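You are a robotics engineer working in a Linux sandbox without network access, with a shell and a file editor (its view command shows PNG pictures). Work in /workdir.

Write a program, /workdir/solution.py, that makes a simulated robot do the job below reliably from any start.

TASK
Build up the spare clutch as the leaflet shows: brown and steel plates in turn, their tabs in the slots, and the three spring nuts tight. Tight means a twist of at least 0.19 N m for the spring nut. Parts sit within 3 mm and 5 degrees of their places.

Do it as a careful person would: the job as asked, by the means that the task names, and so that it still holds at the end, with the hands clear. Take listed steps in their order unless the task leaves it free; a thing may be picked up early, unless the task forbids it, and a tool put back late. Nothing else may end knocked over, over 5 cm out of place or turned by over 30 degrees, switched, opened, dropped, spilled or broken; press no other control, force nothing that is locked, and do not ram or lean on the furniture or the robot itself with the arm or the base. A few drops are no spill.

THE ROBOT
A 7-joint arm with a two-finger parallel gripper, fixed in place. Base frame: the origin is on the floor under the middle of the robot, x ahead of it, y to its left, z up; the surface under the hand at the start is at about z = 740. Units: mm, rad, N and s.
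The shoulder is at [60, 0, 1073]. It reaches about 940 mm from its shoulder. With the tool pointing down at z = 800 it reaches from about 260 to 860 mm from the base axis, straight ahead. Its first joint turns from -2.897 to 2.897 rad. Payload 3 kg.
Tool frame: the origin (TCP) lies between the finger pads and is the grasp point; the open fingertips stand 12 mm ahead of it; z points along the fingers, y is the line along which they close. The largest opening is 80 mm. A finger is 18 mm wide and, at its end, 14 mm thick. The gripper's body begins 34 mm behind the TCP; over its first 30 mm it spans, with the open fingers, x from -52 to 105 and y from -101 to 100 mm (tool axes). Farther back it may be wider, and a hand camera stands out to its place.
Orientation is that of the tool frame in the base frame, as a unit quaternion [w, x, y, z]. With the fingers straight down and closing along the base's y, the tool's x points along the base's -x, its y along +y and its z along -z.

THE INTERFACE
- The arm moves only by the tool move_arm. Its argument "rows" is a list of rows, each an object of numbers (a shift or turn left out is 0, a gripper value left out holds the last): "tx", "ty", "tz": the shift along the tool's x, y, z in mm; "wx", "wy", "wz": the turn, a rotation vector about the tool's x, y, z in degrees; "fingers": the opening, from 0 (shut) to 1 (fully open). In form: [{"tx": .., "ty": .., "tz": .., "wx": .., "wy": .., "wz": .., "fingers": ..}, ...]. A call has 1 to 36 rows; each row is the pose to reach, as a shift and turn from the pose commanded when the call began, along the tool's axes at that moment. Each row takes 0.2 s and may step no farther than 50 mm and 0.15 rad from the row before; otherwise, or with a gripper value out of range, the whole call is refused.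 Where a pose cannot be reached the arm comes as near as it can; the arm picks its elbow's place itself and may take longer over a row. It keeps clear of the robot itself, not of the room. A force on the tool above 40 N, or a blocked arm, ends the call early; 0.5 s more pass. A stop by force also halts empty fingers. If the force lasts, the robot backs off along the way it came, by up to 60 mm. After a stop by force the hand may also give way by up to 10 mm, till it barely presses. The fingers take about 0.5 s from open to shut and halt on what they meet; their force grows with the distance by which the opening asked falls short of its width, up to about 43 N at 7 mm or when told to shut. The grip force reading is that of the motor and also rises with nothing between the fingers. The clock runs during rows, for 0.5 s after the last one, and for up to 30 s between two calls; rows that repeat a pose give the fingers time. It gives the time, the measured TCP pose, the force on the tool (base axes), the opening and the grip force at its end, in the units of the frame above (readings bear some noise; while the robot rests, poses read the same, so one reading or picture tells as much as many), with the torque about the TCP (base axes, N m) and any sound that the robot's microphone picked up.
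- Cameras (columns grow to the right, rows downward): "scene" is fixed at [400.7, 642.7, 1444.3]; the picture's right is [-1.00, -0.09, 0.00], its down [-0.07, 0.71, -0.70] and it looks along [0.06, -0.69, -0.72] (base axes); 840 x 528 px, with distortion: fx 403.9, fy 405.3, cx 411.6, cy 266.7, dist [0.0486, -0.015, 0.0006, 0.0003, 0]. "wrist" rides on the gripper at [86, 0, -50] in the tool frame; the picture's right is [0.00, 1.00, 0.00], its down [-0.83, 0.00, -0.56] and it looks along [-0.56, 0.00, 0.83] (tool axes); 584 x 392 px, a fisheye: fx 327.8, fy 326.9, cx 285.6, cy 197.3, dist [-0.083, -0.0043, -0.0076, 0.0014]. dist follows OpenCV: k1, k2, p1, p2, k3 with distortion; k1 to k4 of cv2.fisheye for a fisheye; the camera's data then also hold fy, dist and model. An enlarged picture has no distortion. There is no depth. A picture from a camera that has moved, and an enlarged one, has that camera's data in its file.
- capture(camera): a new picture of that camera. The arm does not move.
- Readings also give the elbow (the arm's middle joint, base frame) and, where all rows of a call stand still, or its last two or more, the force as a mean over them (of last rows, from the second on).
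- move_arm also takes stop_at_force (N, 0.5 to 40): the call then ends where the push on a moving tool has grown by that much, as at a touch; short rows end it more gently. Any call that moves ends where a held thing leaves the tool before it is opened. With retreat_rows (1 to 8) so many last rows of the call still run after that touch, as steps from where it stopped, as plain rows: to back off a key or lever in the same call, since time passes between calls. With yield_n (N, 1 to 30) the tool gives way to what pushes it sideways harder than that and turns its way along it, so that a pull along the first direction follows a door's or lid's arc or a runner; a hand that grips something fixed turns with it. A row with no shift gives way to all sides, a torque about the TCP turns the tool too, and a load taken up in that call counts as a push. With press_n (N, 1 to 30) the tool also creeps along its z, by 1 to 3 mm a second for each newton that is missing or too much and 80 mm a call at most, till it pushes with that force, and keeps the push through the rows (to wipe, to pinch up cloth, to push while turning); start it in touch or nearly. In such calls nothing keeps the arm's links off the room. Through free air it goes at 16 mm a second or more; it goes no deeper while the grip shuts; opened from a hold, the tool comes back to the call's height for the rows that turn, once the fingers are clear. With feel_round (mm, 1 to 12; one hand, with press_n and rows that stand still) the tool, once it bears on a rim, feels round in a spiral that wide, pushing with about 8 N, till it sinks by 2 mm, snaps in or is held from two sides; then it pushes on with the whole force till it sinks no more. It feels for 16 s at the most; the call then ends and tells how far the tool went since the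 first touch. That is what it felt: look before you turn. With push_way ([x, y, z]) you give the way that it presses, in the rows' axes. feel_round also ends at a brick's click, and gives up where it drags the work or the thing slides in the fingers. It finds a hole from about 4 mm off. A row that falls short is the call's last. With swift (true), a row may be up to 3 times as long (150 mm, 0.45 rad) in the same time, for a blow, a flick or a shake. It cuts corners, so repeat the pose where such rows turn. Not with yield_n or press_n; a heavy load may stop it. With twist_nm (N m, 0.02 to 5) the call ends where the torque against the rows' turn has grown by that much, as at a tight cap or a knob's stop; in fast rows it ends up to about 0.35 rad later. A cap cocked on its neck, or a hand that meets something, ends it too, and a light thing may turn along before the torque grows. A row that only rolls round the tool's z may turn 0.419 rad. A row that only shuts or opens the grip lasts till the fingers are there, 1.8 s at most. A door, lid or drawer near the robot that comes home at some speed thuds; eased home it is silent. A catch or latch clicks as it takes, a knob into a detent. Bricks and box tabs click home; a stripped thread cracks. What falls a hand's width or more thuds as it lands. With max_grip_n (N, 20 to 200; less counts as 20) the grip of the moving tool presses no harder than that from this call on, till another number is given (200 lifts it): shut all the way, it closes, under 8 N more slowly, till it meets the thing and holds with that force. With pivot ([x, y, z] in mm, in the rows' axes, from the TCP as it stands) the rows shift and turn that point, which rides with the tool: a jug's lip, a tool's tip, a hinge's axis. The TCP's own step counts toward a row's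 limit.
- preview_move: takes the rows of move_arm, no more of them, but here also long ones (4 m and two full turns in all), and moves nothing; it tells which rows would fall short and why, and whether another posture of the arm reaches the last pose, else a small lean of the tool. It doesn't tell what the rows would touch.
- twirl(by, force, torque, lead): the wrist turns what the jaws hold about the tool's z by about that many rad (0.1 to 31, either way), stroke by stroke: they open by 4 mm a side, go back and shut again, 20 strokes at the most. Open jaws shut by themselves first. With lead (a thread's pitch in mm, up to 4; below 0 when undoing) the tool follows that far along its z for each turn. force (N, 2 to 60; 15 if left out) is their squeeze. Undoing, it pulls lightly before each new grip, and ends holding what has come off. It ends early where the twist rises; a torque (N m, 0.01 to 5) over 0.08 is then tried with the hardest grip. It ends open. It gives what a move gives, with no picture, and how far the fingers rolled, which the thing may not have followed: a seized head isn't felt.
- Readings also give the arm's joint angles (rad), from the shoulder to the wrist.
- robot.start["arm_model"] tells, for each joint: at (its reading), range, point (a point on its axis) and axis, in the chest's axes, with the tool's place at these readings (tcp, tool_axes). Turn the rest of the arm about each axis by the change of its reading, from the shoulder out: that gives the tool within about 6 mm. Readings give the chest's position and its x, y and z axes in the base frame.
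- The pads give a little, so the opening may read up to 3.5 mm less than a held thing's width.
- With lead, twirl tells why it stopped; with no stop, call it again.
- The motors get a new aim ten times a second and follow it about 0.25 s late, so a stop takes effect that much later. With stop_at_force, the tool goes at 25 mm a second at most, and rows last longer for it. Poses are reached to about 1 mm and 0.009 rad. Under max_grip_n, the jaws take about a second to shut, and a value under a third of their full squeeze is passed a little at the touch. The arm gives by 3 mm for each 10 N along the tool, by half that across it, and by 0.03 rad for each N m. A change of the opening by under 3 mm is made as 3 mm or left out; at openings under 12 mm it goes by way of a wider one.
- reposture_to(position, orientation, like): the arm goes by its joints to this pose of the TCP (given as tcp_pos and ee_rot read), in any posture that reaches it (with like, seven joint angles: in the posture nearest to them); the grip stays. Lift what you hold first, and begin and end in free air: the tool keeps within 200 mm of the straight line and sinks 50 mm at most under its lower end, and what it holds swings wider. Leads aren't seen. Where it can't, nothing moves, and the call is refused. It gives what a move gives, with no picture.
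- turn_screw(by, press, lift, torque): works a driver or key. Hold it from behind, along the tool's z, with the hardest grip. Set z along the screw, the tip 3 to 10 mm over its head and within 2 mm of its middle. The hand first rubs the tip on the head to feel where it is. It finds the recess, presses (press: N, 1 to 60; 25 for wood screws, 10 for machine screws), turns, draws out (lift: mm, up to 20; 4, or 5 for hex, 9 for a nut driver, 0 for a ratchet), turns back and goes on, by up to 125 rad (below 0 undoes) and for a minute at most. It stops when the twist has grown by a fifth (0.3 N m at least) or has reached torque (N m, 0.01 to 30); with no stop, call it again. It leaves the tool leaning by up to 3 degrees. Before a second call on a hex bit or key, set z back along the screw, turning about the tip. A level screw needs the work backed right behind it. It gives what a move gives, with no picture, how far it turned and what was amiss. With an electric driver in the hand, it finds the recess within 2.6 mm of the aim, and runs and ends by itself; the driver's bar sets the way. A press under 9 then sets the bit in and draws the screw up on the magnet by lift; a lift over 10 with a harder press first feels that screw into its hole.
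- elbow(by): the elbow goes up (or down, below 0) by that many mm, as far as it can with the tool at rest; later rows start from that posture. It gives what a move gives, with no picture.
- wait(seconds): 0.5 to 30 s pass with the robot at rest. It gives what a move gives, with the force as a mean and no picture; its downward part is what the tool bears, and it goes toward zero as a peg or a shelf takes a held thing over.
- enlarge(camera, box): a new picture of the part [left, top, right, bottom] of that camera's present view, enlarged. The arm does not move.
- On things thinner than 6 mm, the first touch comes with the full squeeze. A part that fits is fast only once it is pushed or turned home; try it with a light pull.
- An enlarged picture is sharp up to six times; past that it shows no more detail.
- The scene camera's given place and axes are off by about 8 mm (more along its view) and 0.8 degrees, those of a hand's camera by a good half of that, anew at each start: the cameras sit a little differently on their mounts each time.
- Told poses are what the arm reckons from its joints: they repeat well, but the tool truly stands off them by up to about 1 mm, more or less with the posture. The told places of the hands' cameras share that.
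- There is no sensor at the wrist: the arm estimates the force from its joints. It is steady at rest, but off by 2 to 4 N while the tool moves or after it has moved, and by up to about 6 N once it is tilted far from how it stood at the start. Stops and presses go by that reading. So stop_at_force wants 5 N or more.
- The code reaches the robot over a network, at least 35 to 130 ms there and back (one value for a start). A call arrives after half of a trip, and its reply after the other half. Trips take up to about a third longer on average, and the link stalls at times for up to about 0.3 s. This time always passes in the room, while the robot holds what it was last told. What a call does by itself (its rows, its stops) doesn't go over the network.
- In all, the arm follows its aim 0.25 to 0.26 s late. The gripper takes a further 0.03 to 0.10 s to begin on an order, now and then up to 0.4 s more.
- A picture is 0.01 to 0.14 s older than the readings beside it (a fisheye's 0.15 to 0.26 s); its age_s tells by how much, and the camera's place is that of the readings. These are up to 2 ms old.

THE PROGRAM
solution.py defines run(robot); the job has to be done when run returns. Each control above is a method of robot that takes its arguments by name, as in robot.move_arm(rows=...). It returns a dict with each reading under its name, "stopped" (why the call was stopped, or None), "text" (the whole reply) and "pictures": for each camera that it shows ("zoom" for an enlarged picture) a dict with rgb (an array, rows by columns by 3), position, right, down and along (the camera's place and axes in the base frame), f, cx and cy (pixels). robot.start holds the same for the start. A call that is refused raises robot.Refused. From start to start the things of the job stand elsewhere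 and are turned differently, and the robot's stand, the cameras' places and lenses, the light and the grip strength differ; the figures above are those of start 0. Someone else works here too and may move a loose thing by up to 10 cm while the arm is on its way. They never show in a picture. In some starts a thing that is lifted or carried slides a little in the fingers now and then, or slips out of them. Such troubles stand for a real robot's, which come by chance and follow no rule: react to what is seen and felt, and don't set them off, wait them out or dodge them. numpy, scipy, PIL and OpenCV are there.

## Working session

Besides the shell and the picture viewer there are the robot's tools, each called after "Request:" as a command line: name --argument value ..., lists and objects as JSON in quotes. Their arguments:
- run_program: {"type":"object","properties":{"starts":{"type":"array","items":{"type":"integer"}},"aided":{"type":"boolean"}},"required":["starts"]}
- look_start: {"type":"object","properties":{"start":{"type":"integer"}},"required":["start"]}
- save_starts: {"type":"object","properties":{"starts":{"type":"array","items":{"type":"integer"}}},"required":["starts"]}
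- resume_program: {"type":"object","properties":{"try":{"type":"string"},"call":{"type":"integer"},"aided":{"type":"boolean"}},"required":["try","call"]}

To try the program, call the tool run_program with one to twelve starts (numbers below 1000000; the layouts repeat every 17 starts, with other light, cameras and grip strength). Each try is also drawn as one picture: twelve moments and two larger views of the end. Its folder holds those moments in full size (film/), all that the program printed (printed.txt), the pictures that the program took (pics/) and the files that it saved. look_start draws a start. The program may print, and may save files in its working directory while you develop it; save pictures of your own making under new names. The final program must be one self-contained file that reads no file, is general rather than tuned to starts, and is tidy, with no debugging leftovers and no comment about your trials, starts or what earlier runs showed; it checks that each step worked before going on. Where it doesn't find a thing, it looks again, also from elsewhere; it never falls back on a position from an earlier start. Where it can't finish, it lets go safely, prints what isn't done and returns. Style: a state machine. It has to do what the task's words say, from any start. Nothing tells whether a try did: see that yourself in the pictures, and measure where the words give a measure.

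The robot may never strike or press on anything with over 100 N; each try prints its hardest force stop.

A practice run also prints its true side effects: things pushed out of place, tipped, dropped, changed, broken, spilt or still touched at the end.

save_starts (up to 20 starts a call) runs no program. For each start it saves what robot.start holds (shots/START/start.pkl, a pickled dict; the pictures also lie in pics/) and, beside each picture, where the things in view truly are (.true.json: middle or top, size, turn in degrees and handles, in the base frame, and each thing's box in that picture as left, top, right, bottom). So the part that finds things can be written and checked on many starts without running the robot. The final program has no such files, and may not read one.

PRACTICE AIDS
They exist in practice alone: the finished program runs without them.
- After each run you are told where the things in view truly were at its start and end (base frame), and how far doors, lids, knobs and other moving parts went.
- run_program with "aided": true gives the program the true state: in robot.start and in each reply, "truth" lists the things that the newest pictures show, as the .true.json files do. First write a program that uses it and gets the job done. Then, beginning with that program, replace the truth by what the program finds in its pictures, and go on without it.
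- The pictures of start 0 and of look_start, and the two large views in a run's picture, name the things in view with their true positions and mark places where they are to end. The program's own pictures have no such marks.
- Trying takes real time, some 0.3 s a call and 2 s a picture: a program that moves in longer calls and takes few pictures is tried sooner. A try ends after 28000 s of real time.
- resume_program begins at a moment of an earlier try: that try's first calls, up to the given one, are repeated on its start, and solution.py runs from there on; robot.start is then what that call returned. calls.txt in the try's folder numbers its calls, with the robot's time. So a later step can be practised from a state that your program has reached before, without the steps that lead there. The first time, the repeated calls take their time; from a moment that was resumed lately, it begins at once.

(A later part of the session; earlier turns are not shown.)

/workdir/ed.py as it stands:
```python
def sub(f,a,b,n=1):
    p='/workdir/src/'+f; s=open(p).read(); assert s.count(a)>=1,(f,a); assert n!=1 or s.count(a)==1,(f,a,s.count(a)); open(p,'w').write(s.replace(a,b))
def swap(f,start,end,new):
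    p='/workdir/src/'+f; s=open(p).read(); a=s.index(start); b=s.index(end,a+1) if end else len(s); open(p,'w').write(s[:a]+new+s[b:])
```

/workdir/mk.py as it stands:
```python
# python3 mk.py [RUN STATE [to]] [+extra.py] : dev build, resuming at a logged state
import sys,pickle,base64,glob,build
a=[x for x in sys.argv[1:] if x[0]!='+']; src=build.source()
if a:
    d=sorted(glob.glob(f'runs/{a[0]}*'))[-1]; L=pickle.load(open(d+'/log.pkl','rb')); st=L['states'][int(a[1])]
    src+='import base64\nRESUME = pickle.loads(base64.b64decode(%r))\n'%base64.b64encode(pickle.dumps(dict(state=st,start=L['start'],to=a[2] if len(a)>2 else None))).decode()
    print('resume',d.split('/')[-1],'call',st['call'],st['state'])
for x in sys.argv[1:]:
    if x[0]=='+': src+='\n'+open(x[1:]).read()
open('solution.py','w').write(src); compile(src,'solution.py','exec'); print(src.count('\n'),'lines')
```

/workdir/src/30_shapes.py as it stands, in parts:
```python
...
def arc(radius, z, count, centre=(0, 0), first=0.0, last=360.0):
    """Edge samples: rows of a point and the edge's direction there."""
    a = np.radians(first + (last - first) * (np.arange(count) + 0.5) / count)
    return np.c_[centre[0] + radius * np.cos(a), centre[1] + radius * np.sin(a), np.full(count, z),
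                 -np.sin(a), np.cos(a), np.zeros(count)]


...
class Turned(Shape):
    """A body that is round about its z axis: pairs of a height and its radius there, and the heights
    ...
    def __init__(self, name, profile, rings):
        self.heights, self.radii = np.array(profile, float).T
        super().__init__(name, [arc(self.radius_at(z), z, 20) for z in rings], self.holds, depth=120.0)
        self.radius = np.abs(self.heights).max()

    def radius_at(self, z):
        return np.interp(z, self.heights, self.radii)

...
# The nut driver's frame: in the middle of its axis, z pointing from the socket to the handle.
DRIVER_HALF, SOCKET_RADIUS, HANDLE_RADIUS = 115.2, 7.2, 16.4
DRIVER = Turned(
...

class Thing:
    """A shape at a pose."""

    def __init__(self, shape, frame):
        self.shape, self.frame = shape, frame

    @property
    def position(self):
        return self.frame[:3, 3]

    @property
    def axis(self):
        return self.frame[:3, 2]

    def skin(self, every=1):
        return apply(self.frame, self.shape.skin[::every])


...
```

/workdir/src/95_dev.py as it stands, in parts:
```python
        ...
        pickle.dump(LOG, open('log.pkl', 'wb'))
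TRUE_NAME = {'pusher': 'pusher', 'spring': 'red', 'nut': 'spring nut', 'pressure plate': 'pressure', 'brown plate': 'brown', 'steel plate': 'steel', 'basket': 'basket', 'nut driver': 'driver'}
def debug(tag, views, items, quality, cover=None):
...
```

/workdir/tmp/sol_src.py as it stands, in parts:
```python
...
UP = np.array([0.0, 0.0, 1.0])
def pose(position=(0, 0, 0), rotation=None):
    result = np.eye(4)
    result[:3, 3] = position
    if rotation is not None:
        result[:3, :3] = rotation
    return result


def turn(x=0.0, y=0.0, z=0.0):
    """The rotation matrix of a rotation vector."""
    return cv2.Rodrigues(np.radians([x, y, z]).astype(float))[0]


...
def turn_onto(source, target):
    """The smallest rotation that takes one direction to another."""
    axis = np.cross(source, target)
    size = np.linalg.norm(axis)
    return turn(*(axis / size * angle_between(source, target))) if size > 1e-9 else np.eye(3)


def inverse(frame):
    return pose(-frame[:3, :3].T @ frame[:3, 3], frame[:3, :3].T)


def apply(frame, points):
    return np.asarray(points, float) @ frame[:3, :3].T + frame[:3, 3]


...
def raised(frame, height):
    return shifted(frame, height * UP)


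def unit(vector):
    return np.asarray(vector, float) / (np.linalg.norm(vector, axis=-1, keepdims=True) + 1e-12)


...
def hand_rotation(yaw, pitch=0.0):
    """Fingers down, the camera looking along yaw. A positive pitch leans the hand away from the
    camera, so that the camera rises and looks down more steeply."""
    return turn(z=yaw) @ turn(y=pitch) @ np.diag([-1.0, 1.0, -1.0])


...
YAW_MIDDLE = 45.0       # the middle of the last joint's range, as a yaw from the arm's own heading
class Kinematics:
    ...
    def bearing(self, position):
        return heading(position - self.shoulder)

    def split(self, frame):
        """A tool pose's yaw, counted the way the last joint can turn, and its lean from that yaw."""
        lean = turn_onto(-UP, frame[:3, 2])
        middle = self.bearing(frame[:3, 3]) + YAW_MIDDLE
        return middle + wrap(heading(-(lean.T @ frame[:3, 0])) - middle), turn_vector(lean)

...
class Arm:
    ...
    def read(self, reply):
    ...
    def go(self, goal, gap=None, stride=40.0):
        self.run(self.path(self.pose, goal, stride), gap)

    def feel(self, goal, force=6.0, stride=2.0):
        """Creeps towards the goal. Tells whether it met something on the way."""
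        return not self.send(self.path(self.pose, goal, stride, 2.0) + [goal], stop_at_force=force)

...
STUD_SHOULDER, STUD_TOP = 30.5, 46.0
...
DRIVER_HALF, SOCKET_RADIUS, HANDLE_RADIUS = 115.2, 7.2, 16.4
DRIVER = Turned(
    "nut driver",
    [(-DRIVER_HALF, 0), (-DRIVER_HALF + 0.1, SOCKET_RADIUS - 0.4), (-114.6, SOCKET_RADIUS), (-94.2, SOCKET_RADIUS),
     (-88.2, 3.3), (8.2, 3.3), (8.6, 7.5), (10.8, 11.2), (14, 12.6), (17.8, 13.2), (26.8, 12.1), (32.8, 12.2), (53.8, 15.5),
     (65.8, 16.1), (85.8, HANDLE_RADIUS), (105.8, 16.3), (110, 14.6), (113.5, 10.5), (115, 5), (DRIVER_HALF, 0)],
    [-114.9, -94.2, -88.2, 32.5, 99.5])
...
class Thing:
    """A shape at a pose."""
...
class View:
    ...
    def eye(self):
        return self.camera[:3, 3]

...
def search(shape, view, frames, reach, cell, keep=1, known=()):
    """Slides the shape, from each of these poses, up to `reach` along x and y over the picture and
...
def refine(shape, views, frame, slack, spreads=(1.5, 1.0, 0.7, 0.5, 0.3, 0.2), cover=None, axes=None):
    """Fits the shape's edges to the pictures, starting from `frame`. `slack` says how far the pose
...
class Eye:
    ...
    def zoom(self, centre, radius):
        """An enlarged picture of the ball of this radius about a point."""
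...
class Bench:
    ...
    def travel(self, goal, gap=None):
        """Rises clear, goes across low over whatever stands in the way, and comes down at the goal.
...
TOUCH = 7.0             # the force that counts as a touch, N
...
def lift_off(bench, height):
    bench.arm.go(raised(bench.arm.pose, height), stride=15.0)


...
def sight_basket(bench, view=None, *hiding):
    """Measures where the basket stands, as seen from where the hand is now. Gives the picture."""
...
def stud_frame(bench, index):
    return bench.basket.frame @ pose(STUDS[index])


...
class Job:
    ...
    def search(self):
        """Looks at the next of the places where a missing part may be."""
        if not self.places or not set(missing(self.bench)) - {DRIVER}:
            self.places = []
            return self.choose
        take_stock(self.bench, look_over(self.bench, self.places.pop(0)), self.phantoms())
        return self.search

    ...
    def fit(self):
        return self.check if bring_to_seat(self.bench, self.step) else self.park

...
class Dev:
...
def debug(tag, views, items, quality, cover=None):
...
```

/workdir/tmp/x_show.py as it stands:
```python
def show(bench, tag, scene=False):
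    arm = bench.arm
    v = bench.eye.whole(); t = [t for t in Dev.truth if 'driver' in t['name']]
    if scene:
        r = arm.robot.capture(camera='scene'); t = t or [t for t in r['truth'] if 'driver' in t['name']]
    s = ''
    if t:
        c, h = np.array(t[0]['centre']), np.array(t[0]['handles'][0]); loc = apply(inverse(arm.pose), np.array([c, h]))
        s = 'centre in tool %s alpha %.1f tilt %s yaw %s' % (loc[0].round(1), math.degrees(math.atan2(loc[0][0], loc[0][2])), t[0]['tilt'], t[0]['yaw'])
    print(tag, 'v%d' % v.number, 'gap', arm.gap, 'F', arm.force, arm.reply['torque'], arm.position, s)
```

View /workdir/tmp/m.png

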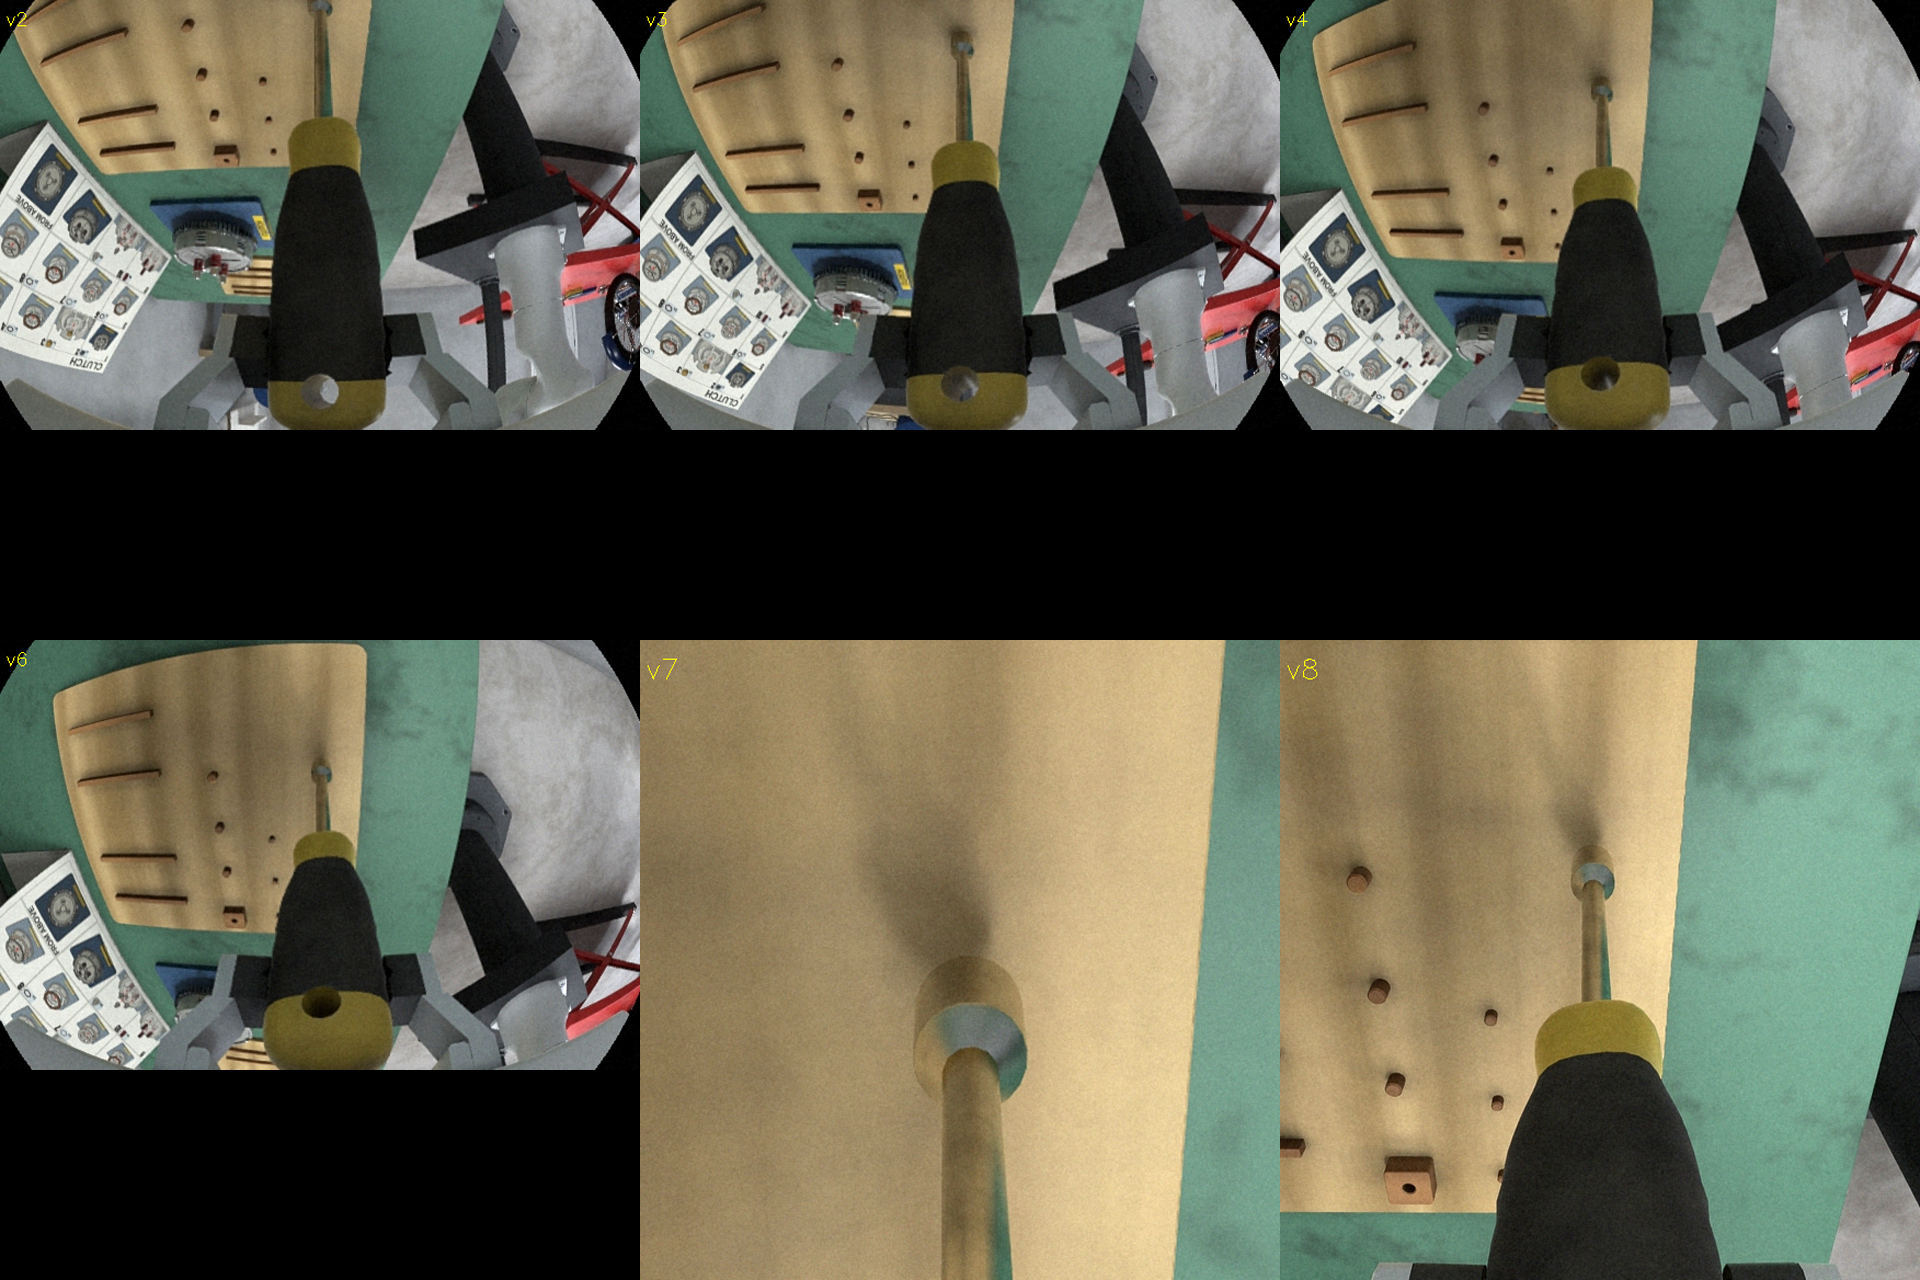

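```bash
cd /workdir && tail -1 runs/028_start27/calls.txt && cat > tmp/x_drv3.py <<'E'
def yaws():
    return [(t['centre'][:2], t['yaw']) for t in Dev.truth if 'spring nut' in t['name'] or 'basket' in t['name']]
def sight_driver(bench):
    arm = bench.arm; F = arm.pose @ bench.held.frame
    views = [bench.eye.zoom(apply(F, -15 * UP), 62)]
    F, q = refine(DRIVER, views, F, (2, 1, 3, 1, 1, 1), (3, 2, 1.5, 1, .7, .5, .3), axes=arm.pose[:3, :3]); debug('drv', views, [(DRIVER, F)], q)
    bench.held = Thing(DRIVER, inverse(arm.pose) @ F)
    print('   held', apply(bench.held.frame, [(0, 0, -DRIVER_HALF), (0, 0, 0), (0, 0, 90)]).round(2).tolist())
def probe(job):
    bench, arm = job.bench, job.bench.arm; robot = arm.robot
    d = next(t for t in bench.loose if t.shape is DRIVER); bench.loose.remove(d)
    bench.held = Thing(DRIVER, pose((1.4, 0, 89), turn(x=180))); bench.held_width = 33
    sight_driver(bench)
    for index, T in ((0, 0.4), (1, 0.6), (2, 0.3)):
        foot = stud_frame(bench, index)[:3, 3]
        def over(height):
            R = hand_rotation(bench.bearing(foot) + YAW_MIDDLE + 60)
            return pose(foot + (STUD_TOP + height) * UP - R @ apply(bench.held.frame, -DRIVER_HALF * UP), R)
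        bench.travel(over(25)); sight_driver(bench); sight_basket(bench); print(yaws())
        foot = stud_frame(bench, index)[:3, 3]
        arm.go(over(5), stride=8); bench.eye.zoom(foot + STUD_TOP * UP, 25)
        t0 = Dev.now
        r = arm.read(robot.turn_screw(by=2.0, press=10, lift=9, torque=T))
        print('T', T, 'took', Dev.now - t0, [l for l in r['text'].split('\n') if not l.startswith(('chest', 'joint', 'elbow'))], (arm.position - over(0)[:3, 3]).round(1))
        bench.eye.zoom(foot + STUD_TOP * UP, 25)
        lift_off(bench, 25); show(bench, 'after'); print(yaws())
Job.probe = probe
E
python3 mk.py 021_start27 107 probe +tmp/x_show.py +tmp/x_drv3.py
```

```text
629 1329.0 s enlarge
resume 021_start27 call 587 finish
2410 lines
```

Request:
resume_program --try "028_start27" --call 629 --aided true

```text
start 27: the program ran to its end; ended at 1463 s after 31 calls; force stops 0; side effects: cl driver is still touched; picture: runs/029_start27/film.png
truly, at the start (base frame, mm): clutch basket middle [539.0, 326.0, 785.0], turned -44.0 degrees; brown friction plate middle [257.0, 386.0, 758.0], turned -53.0 degrees; steel clutch plate middle [170.0, 503.0, 758.0], turned -53.0 degrees; brown friction plate middle [287.0, 590.0, 758.0], turned -53.0 degrees; steel clutch plate middle [374.0, 473.0, 758.0], turned -53.0 degrees; brown friction plate middle [830.0, 78.0, 758.0], turned -46.0 degrees; clutch pusher middle [579.0, 95.0, 756.0], turned -59.0 degrees; pressure plate middle [708.0, 190.0, 767.0], turned -159.0 degrees; red clutch spring middle [746.0, 14.0, 758.0], turned -157.0 degrees; red clutch spring middle [790.0, 4.0, 758.0], turned 109.0 degrees; red clutch spring middle [561.0, 16.0, 749.0], turned 154.0 degrees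; spring nut middle [622.0, 83.0, 754.0], turned -60.0 degrees; spring nut middle [634.0, 267.0, 745.0], turned 9.0 degrees; spring nut middle [550.0, 75.0, 754.0], turned -128.0 degrees; clutch plate board middle [272.0, 488.0, 748.0], turned -53.0 degrees
truly, at the end (base frame, mm): clutch basket middle [537.0, 326.0, 785.0], turned -44.0 degrees; brown friction plate middle [536.0, 326.0, 785.0], turned -104.0 degrees; brown friction plate middle [536.0, 326.0, 790.0], turned -105.0 degrees; steel clutch plate middle [536.0, 326.0, 788.0], turned -104.0 degrees; brown friction plate middle [537.0, 326.0, 795.0], turned 76.0 degrees; pressure plate middle [536.0, 326.0, 806.0], turned -164.0 degrees; red clutch spring middle [543.0, 304.0, 809.0], turned -19.0 degrees; red clutch spring middle [551.0, 341.0, 809.0], turned 124.0 degrees; red clutch spring middle [515.0, 331.0, 809.0], turned 112.0 degrees; spring nut middle [552.0, 342.0, 823.0], turned -27.0 degrees; spring nut middle [515.0, 331.0, 823.0], turned -68.0 degrees; spring nut middle [543.0, 305.0, 823.0], turned -56.0 degrees; yellow nut driver middle [553.0, 354.0, 959.0], turned -41.0 degrees; clutch leaflet middle [745.0, 449.0, 873.0], turned -45.0 degrees; clutch plate board middle [272.0, 488.0, 748.0], turned -53.0 degrees; clutch spring board middle [724.0, 81.0, 750.0], turned -46.0 degrees
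, ([552.0, 342.0], -27.0), ([515.0, 331.0], -68.0), ([543.0, 305.0], -56.0)]
T 0.4 took 30.200000000000045 ['time: 1368.7', 'tcp_pos: [512.2, 328.0, 1024.8]', 'ee_rot: [-0.003, 0.698, 0.716, -0.005]', 'force: [2.1, 0.9, -2.1]', 'torque: [0.03, 0.4, -0.1]', 'finger_gap: 32.8', 'grasp_force: 23.9', 'turned: 1.361', 'stopped: the bit has slid off the head'] [-3.  -4.9 -7.1]
after v5 gap 32.8 F [ 0.32  0.91 -2.49] [-0.03, 0.2, -0.04] [ 512.5  328.  1049.3] centre in tool [-0.7 -0.5 88.3] alpha -0.5 tilt 92 yaw -102.0
[([537.0, 326.0], -44.0), ([552.0, 342.0], -27.0), ([515.0, 331.0], -68.0), ([543.0, 305.0], -56.0)]
    #3 drv nut driver v6 q 0.47 [544.2 305.7 971.5] tilt 0.8 yaw -42.6 err [ 2.2 -1.3  3.5] tilt 92 yaw 140.0
   held [[0.22, 0.2, 200.67], [1.54, -0.09, 85.47], [2.57, -0.32, -4.52]]
    #4 basket basket v7 q 0.75 [537.  325.5 784.3] tilt 0.0 yaw 135.9 err [-0.  -0.5  0.3] tilt 0 yaw -44.0
[([537.0, 326.0], -44.0), ([552.0, 342.0], -27.0), ([515.0, 331.0], -68.0), ([543.0, 305.0], -56.0)]
T 0.6 took 30.299999999999955 ['time: 1412.0', 'tcp_pos: [538.9, 301.8, 1015.2]', 'ee_rot: [-0.014, 0.712, 0.702, -0.007]', 'force: [0.0, 0.5, -2.2]', 'torque: [0.06, 0.07, -0.11]', 'finger_gap: 32.8', 'grasp_force: 23.5', 'turned: 1.169', 'stopped: the bit has slid off the head'] [ -4.1  -2.8 -15.7]
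after v10 gap 32.8 F [ 0.18  0.77 -2.73] [-0.07, 0.08, -0.04] [ 539.   301.6 1039.8] centre in tool [-2.5 -0.3 88.8] alpha -1.6 tilt 93 yaw -123.0
[([537.0, 326.0], -44.0), ([552.0, 342.0], -27.0), ([515.0, 331.0], -68.0), ([543.0, 305.0], -56.0)]
    #5 drv nut driver v11 q 0.51 [552.7 342.4 971.3] tilt 0.7 yaw -40.5 err [ 2.7 -1.6  3.3] tilt 93 yaw 140.0
   held [[-1.61, -1.06, 200.06], [0.12, -0.4, 84.88], [1.48, 0.11, -5.11]]
    #6 basket basket v12 q 0.81 [537.1 325.3 783.9] tilt 0.1 yaw 136.0 err [ 0.1 -0.7 -0.1] tilt 0 yaw -44.0
[([537.0, 326.0], -44.0), ([552.0, 342.0], -27.0), ([515.0, 331.0], -68.0), ([543.0, 305.0], -56.0)]
T 0.3 took 35.799999999999955 ['time: 1461.0', 'tcp_pos: [547.7, 355.9, 1020.9]', 'ee_rot: [-0.014, 0.52, 0.854, 0.024]', 'force: [0.6, 1.1, -1.6]', 'torque: [0.07, 0.05, -0.04]', 'finger_gap: 32.8', 'grasp_force: 22.5', 'turned: 0.628', 'stopped: the bit has left its recess'] [-5.2 16.7 -9.1]
after v15 gap 32.8 F [ 0.17  0.36 -2.04] [0.09, 0.09, -0.12] [ 547.4  356.9 1046.3] centre in tool [-9.2  1.  87. ] alpha -6.0 tilt 96 yaw -41.0
[([537.0, 326.0], -44.0), ([552.0, 342.0], -27.0), ([515.0, 331.0], -68.0), ([543.0, 305.0], -56.0)]
```

```bash
cd /workdir && head -9 runs/029_start27/printed.txt | cut -c1-200; python3 show.py 029_start27 4 500 0 1 v3-4 3 v8-9 v13
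```

```text
[0] probe step 13 call 588 t 1330 cpu 1
    #0 drv nut driver v0 q 0.62 [682.3 -42.5 884.3] tilt 0.6 yaw -46.2 err [ 0.3 -0.5  2.2] tilt 91 yaw 139.0
   held [[1.45, 1.41, 202.23], [2.16, 0.54, 87.04], [2.71, -0.14, -2.96]]
    #1 drv nut driver v1 q 0.63 [516.5 331.3 968.8] tilt 1.2 yaw -39.2 err [0.5 0.3 1.8] tilt 91 yaw -171.0
   held [[1.09, 1.51, 202.15], [2.39, 0.45, 86.96], [3.41, -0.38, -3.03]]
    #2 basket basket v2 q 0.77 [536.4 325.7 783.7] tilt 0.0 yaw 136.0 err [-0.6 -0.3 -0.3] tilt 0 yaw -44.0
[([537.0, 326.0], -44.0), ([552.0, 342.0], -27.0), ([515.0, 331.0], -68.0), ([543.0, 305.0], -56.0)]
T 0.4 took 30.200000000000045 ['time: 1368.7', 'tcp_pos: [512.2, 328.0, 1024.8]', 'ee_rot: [-0.003, 0.698, 0.716, -0.005]', 'force: [2.1, 0.9, -2.1]', 'torque: [0.03, 0.4, -0.1]', 'finger_gap: 32.8', 
after v5 gap 32.8 F [ 0.32  0.91 -2.49] [-0.03, 0.2, -0.04] [ 512.5  328.  1049.3] centre in tool [-0.7 -0.5 88.3] alpha -0.5 tilt 92 yaw -102.0
```

View /workdir/tmp/m.png

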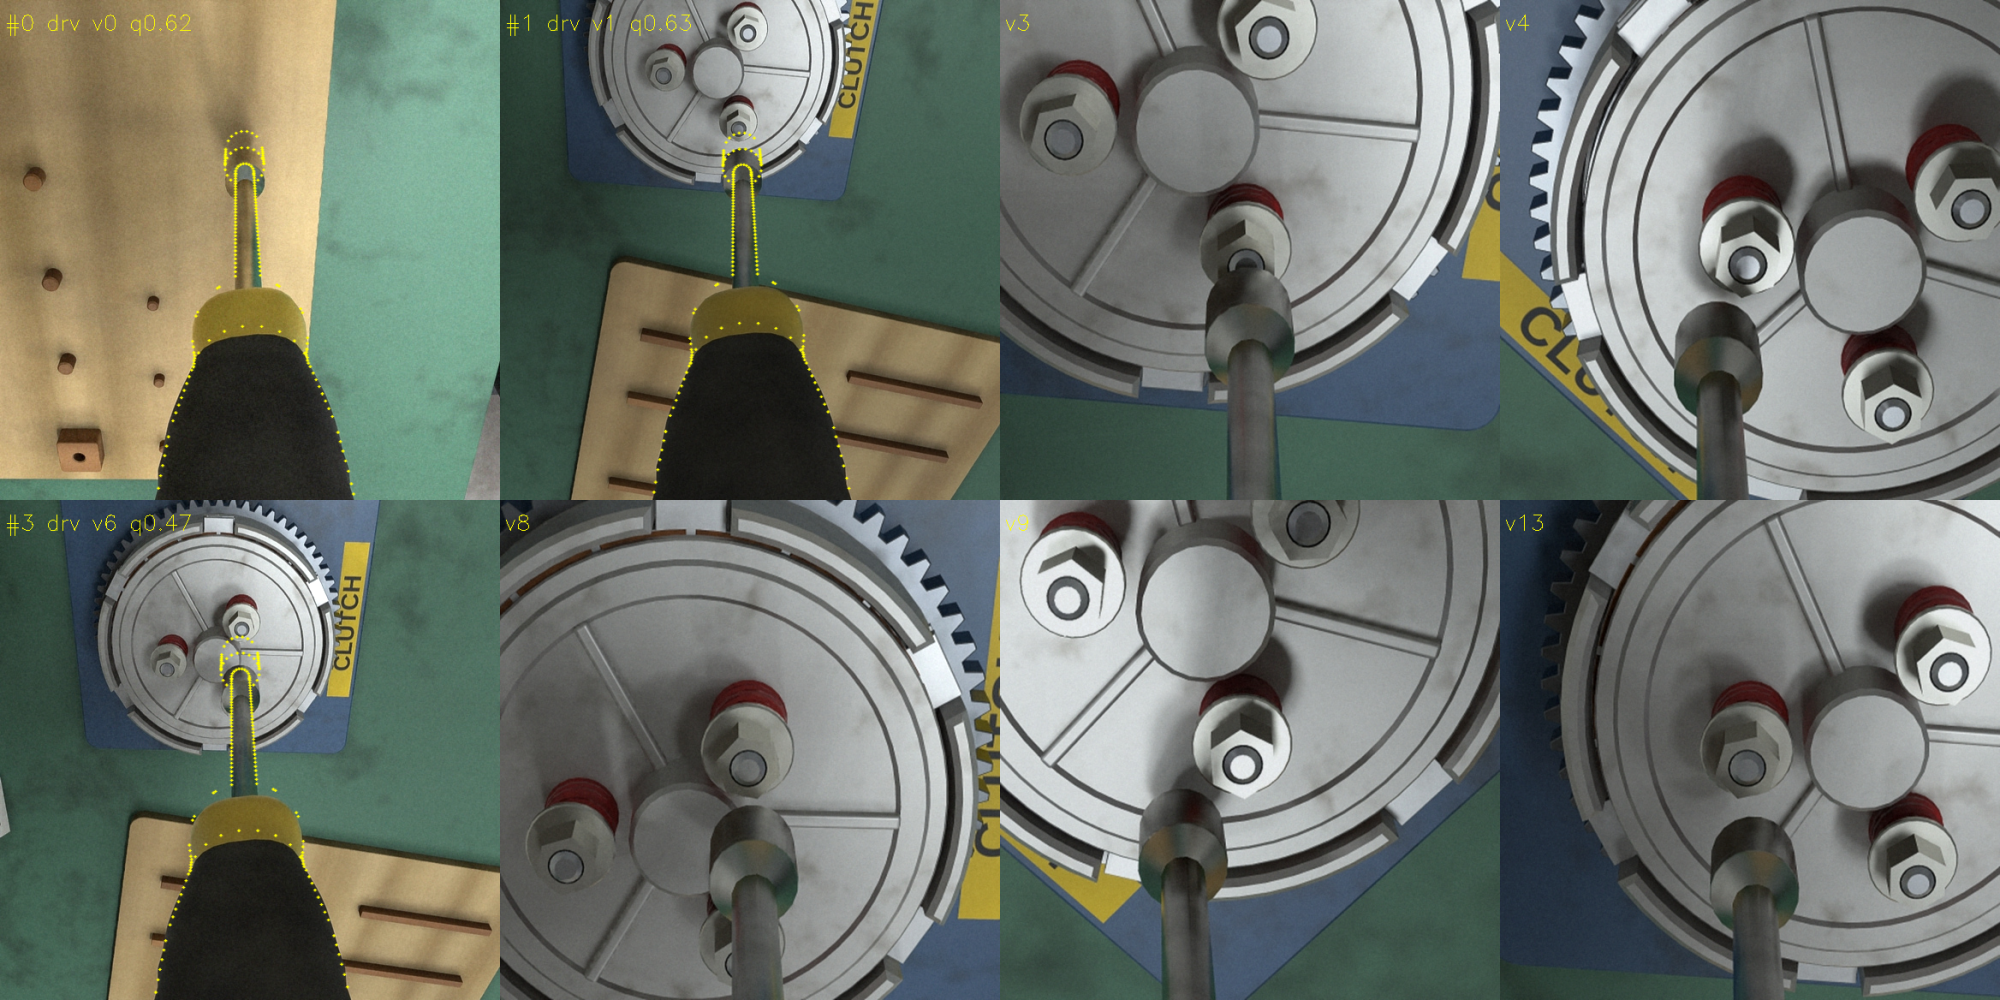

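```bash
cd /workdir && python3 - <<'E'
from ed import *
swap('30_shapes.py','DRIVER_HALF, SOCKET_RADIUS','\n\nclass Thing','''DRIVER_HALF, HANDLE_RADIUS, SOCKET_MIDDLE = 115.2, 16.4, -100.0
SOCKET_PROFILE = [(-DRIVER_HALF, 0), (-115.1, 6.8), (-114.6, 7.2), (-94.2, 7.2), (-88.2, 3.3), (-80, 3.3)]
SOCKET_RINGS = [-114.9, -94.2, -88.2]
DRIVER = Turned(
    "nut driver",
    SOCKET_PROFILE + [(8.2, 3.3), (8.6, 7.5), (10.8, 11.2), (14, 12.6), (17.8, 13.2), (26.8, 12.1), (32.8, 12.2), (53.8, 15.5),
                      (65.8, 16.1), (85.8, HANDLE_RADIUS), (105.8, 16.3), (110, 14.6), (113.5, 10.5), (115, 5), (DRIVER_HALF, 0)],
    SOCKET_RINGS + [32.5, 99.5])
SOCKET = Turned("socket", np.subtract(SOCKET_PROFILE, (SOCKET_MIDDLE, 0)), np.subtract(SOCKET_RINGS, SOCKET_MIDDLE))
''')
sub('30_shapes.py','''        return np.interp(z, self.heights, self.radii)''','''        return np.interp(z, self.heights, self.radii, 0.0, 0.0)''')
sub('30_shapes.py','[arc(self.radius_at(z), z, 20) for z in rings]','[arc(self.radius_at(z), z, 32) for z in rings]')
sub('95_dev.py',"'nut driver': 'driver'}","'nut driver': 'driver', 'socket': 'none'}")
E
cat > tmp/x_sd.py <<'E'
def yaws():
    return [(t['centre'][:2], t['yaw']) for t in Dev.truth if 'spring nut' in t['name'] or 'basket' in t['name']]
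def sight_driver(bench):
    arm = bench.arm; expected, axes = arm.pose @ bench.held.frame, arm.pose[:3, :3]
    near, far = bench.eye.zoom(apply(expected, 72 * UP), 40), bench.eye.zoom(apply(expected, SOCKET_MIDDLE * UP), 30)
    fits = [refine(DRIVER, [near], expected @ pose(slide * UP), (2, 1, 2, 1, 2, 0.1), axes=axes) for slide in range(-9, 10, 3)]
    frame, q = max(fits, key=lambda fit: fit[1]); debug('handle', [near], [(DRIVER, frame)], q)
    print('   handle', apply(inverse(arm.pose) @ frame, [(0, 0, -DRIVER_HALF), (0, 0, 90)]).round(2).tolist(), [round(f[1], 2) for f in fits])
    score, socket = search(SOCKET, far, [frame @ pose(SOCKET_MIDDLE * UP)], 25, 0.3)[0]
    socket, q = refine(SOCKET, [far], socket, (1, 1, 0.05, 0.1, 0.1, 0.1), (0.7, 0.5, 0.3, 0.2), axes=axes); debug('socket', [far], [(SOCKET, socket)], q)
    grip = apply(frame, 90 * UP)
    frame = pose(socket[:3, 3], turn_onto(frame[:3, 2], unit(grip - socket[:3, 3])) @ frame[:3, :3]) @ pose(-SOCKET_MIDDLE * UP)
    bench.held = Thing(DRIVER, inverse(arm.pose) @ frame)
    print('   held %.2f' % score, apply(bench.held.frame, [(0, 0, -DRIVER_HALF), (0, 0, 90)]).round(2).tolist())
E
python3 - <<'E'
s=open('/workdir/tmp/x_drv3.py').read(); s=s[s.index('def probe'):]
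s=s.replace("sight_driver(bench)\n    for","sight_driver(bench)\n    z0 = arm.position[2]; arm.feel(raised(arm.pose, -30), TOUCH); print('touch length', arm.position[2] - bench.spring_board.position[2]); lift_off(bench, 20)\n    for")
open('/workdir/tmp/x_drv3.py','w').write(s)
E
python3 mk.py 021_start27 107 probe +tmp/x_show.py +tmp/x_sd.py +tmp/x_drv3.py
```

```text
resume 021_start27 call 587 finish
2411 lines
```

Request:
resume_program --try "028_start27" --call 629 --aided true

```text
start 27: the program ran to its end; ended at 1477 s after 35 calls; force stops 0; side effects: cl driver is still touched; picture: runs/030_start27/film.png
truly, at the start (base frame, mm): clutch basket middle [539.0, 326.0, 785.0], turned -44.0 degrees; brown friction plate middle [257.0, 386.0, 758.0], turned -53.0 degrees; steel clutch plate middle [170.0, 503.0, 758.0], turned -53.0 degrees; brown friction plate middle [287.0, 590.0, 758.0], turned -53.0 degrees; steel clutch plate middle [374.0, 473.0, 758.0], turned -53.0 degrees; brown friction plate middle [830.0, 78.0, 758.0], turned -46.0 degrees; clutch pusher middle [579.0, 95.0, 756.0], turned -59.0 degrees; pressure plate middle [708.0, 190.0, 767.0], turned -159.0 degrees; red clutch spring middle [746.0, 14.0, 758.0], turned -157.0 degrees; red clutch spring middle [790.0, 4.0, 758.0], turned 109.0 degrees; red clutch spring middle [561.0, 16.0, 749.0], turned 154.0 degrees; spring nut middle [622.0, 83.0, 754.0], turned -60.0 degrees; spring nut middle [634.0, 267.0, 745.0], turned 9.0 degrees; spring nut middle [550.0, 75.0, 754.0], turned -128.0 degrees; clutch plate board middle [272.0, 488.0, 748.0], turned -53.0 degrees
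truly, at the end (base frame, mm): clutch basket middle [537.0, 326.0, 785.0], turned -44.0 degrees; brown friction plate middle [536.0, 326.0, 790.0], turned -105.0 degrees; brown friction plate middle [537.0, 326.0, 795.0], turned 76.0 degrees; pressure plate middle [536.0, 326.0, 806.0], turned -165.0 degrees; red clutch spring middle [543.0, 304.0, 809.0], turned -19.0 degrees; red clutch spring middle [551.0, 341.0, 809.0], turned 124.0 degrees; red clutch spring middle [515.0, 331.0, 809.0], turned 112.0 degrees; spring nut middle [552.0, 342.0, 823.0], turned -41.0 degrees; spring nut middle [515.0, 331.0, 823.0], turned -85.0 degrees; spring nut middle [543.0, 305.0, 823.0], turned -56.0 degrees; yellow nut driver middle [556.0, 336.0, 959.0], turned -157.0 degrees; clutch leaflet middle [745.0, 449.0, 873.0], turned -45.0 degrees; clutch spring board middle [724.0, 81.0, 750.0], turned -46.0 degrees; clutch plate board middle [272.0, 488.0, 748.0], turned -53.0 degrees
ger_gap: 32.8', 'grasp_force: 24.3', 'turned: 0.0', 'stopped: the bit has found no recess'] [-6.8  1.6 -9.2]
after v7 gap 32.8 F [ 1.27  1.68 -1.85] [-0.22, 0.21, -0.07] [ 515.5  329.6 1049.6] centre in tool [ 0.3  2.1 88.7] alpha 0.2 tilt 89 yaw -131.0
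[([537.0, 326.0], -44.0), ([552.0, 342.0], -27.0), ([515.0, 331.0], -85.0), ([543.0, 305.0], -56.0)]
    #5 handle nut driver v8 q 0.52 [546.2 301.  971.3] tilt 3.8 yaw -42.9 err [-1.8  1.   0.3] tilt 91 yaw 176.0
   handle [[-9.04, 4.87, 203.47], [4.14, -0.36, -1.24]] [0.36, 0.33, 0.42, 0.52, 0.52, 0.44, 0.4]
    #6 socket socket v9 q 0.55 [538.7 304.3 871.6] tilt 3.8 yaw -42.9 
   held 0.58 [[-10.63, 5.27, 203.46], [4.13, -0.36, -1.13]]
    #7 basket basket v10 q 0.73 [536.1 325.6 784.5] tilt 0.0 yaw 136.1 err [-0.9 -0.4  0.5] tilt 0 yaw -44.0
[([537.0, 326.0], -44.0), ([552.0, 342.0], -27.0), ([515.0, 331.0], -85.0), ([543.0, 305.0], -56.0)]
T 0.6 took 27.199999999999818 ['time: 1442.6', 'tcp_pos: [538.3, 299.6, 1033.7]', 'ee_rot: [-0.046, 0.499, 0.865, -0.003]', 'force: [1.8, 2.0, -2.5]', 'torque: [-0.11, 0.36, 0.0]', 'finger_gap: 32.8', 'grasp_force: 23.2', 'turned: 1.972'] [-15.3  -1.5  -0.2]
after v13 gap 32.8 F [ 0.59  0.89 -2.76] [0.14, 0.13, -0.12] [ 538.4  299.8 1058.9] centre in tool [ 0.1  1.1 88.2] alpha 0.0 tilt 88 yaw 157.0
[([537.0, 326.0], -44.0), ([552.0, 342.0], -27.0), ([515.0, 331.0], -85.0), ([543.0, 305.0], -56.0)]
    #8 handle nut driver v14 q 0.61 [560.3 338.7 971. ] tilt 4.8 yaw -40.3 err [-1.7  0.7  1. ] tilt 92 yaw 169.0
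   handle [[-10.83, 4.5, 202.36], [4.78, -0.52, -2.18]] [0.32, 0.4, 0.5, 0.61, 0.53, 0.44, 0.39]
    #9 socket socket v15 q 0.54 [552.4 342.6 871.3] tilt 4.8 yaw -40.3 
   held 0.62 [[-11.49, 4.0, 202.36], [4.78, -0.52, -2.14]]
    #10 basket basket v16 q 0.81 [536.8 325.5 784.3] tilt 0.1 yaw 135.9 err [-0.2 -0.5  0.3] tilt 0 yaw -44.0
[([537.0, 326.0], -44.0), ([552.0, 342.0], -27.0), ([515.0, 331.0], -85.0), ([543.0, 305.0], -56.0)]
T 0.3 took 20.299999999999955 ['time: 1475.0', 'tcp_pos: [557.6, 339.0, 1022.4]', 'ee_rot: [0.012, 0.777, -0.629, 0.013]', 'force: [0.7, 1.5, -3.3]', 'torque: [-0.11, 0.01, 0.01]', 'finger_gap: 32.8', 'grasp_force: 23.1', 'turned: 0.07', 'stopped: the twist has grown'] [ -5.8   2.1 -10.3]
after v19 gap 32.8 F [ 0.88  0.65 -3.24] [-0.05, 0.22, 0.1] [ 557.4  339.1 1046.7] centre in tool [-0.4  1.8 87.7] alpha -0.2 tilt 90 yaw -157.0
[([537.0, 326.0], -44.0), ([552.0, 342.0], -41.0), ([515.0, 331.0], -85.0), ([543.0, 305.0], -56.0)]
```

```bash
cd /workdir && head -17 runs/030_start27/printed.txt | cut -c1-420; python3 show.py 030_start27 4 500 0 1 2 3 v5-6 5 6 v11-12 v17-18
```

```text
[0] probe step 13 call 588 t 1330 cpu 1
    #0 handle nut driver v0 q 0.45 [681.5 -41.2 880.9] tilt 1.6 yaw -46.2 err [-0.5  0.8 -1.1] tilt 91 yaw 139.0
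   handle [[-1.9, 0.32, 205.68], [2.89, -0.06, 0.54]] [0.36, 0.4, 0.45, 0.44, 0.44, 0.44, 0.29]
    #1 socket socket v1 q 0.61 [675.9 -36.9 780.9] tilt 1.6 yaw -46.2 
   held 0.57 [[-6.5, 1.83, 205.68], [2.88, -0.06, 0.71]]
touch length 204.46857489625074
    #2 handle nut driver v2 q 0.52 [521.9 328.4 972.1] tilt 2.9 yaw -39.0 err [-1.1  1.4  0.1] tilt 90 yaw 174.0
   handle [[-6.62, 1.4, 204.17], [4.3, -0.33, -0.74]] [0.3, 0.38, 0.47, 0.52, 0.47, 0.43, 0.26]
    #3 socket socket v3 q 0.58 [517.  331.  872.2] tilt 2.9 yaw -39.0 
   held 0.57 [[-7.17, 1.7, 204.16], [4.3, -0.33, -0.71]]
    #4 basket basket v4 q 0.78 [537.2 325.7 784.3] tilt 0.1 yaw 136.0 err [ 0.2 -0.3  0.3] tilt 0 yaw -44.0
[([537.0, 326.0], -44.0), ([552.0, 342.0], -27.0), ([515.0, 331.0], -68.0), ([543.0, 305.0], -56.0)]
T 0.4 took 62.700000000000045 ['time: 1406.5', 'tcp_pos: [515.7, 329.5, 1025.3]', 'ee_rot: [-0.015, -0.464, 0.885, -0.019]', 'force: [-1.0, 0.2, -1.2]', 'mean force: [0.98, 1.32, 1.39]', 'torque: [0.04, 0.05, 0.01]', 'finger_gap: 32.8', 'grasp_force: 24.3', 'turned: 0.0', 'stopped: the bit has found no recess'] [-6.8  1.6 -9.2]
after v7 gap 32.8 F [ 1.27  1.68 -1.85] [-0.22, 0.21, -0.07] [ 515.5  329.6 1049.6] centre in tool [ 0.3  2.1 88.7] alpha 0.2 tilt 89 yaw -131.0
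[([537.0, 326.0], -44.0), ([552.0, 342.0], -27.0), ([515.0, 331.0], -85.0), ([543.0, 305.0], -56.0)]
    #5 handle nut driver v8 q 0.52 [546.2 301.  971.3] tilt 3.8 yaw -42.9 err [-1.8  1.   0.3] tilt 91 yaw 176.0
   handle [[-9.04, 4.87, 203.47], [4.14, -0.36, -1.24]] [0.36, 0.33, 0.42, 0.52, 0.52, 0.44, 0.4]
```

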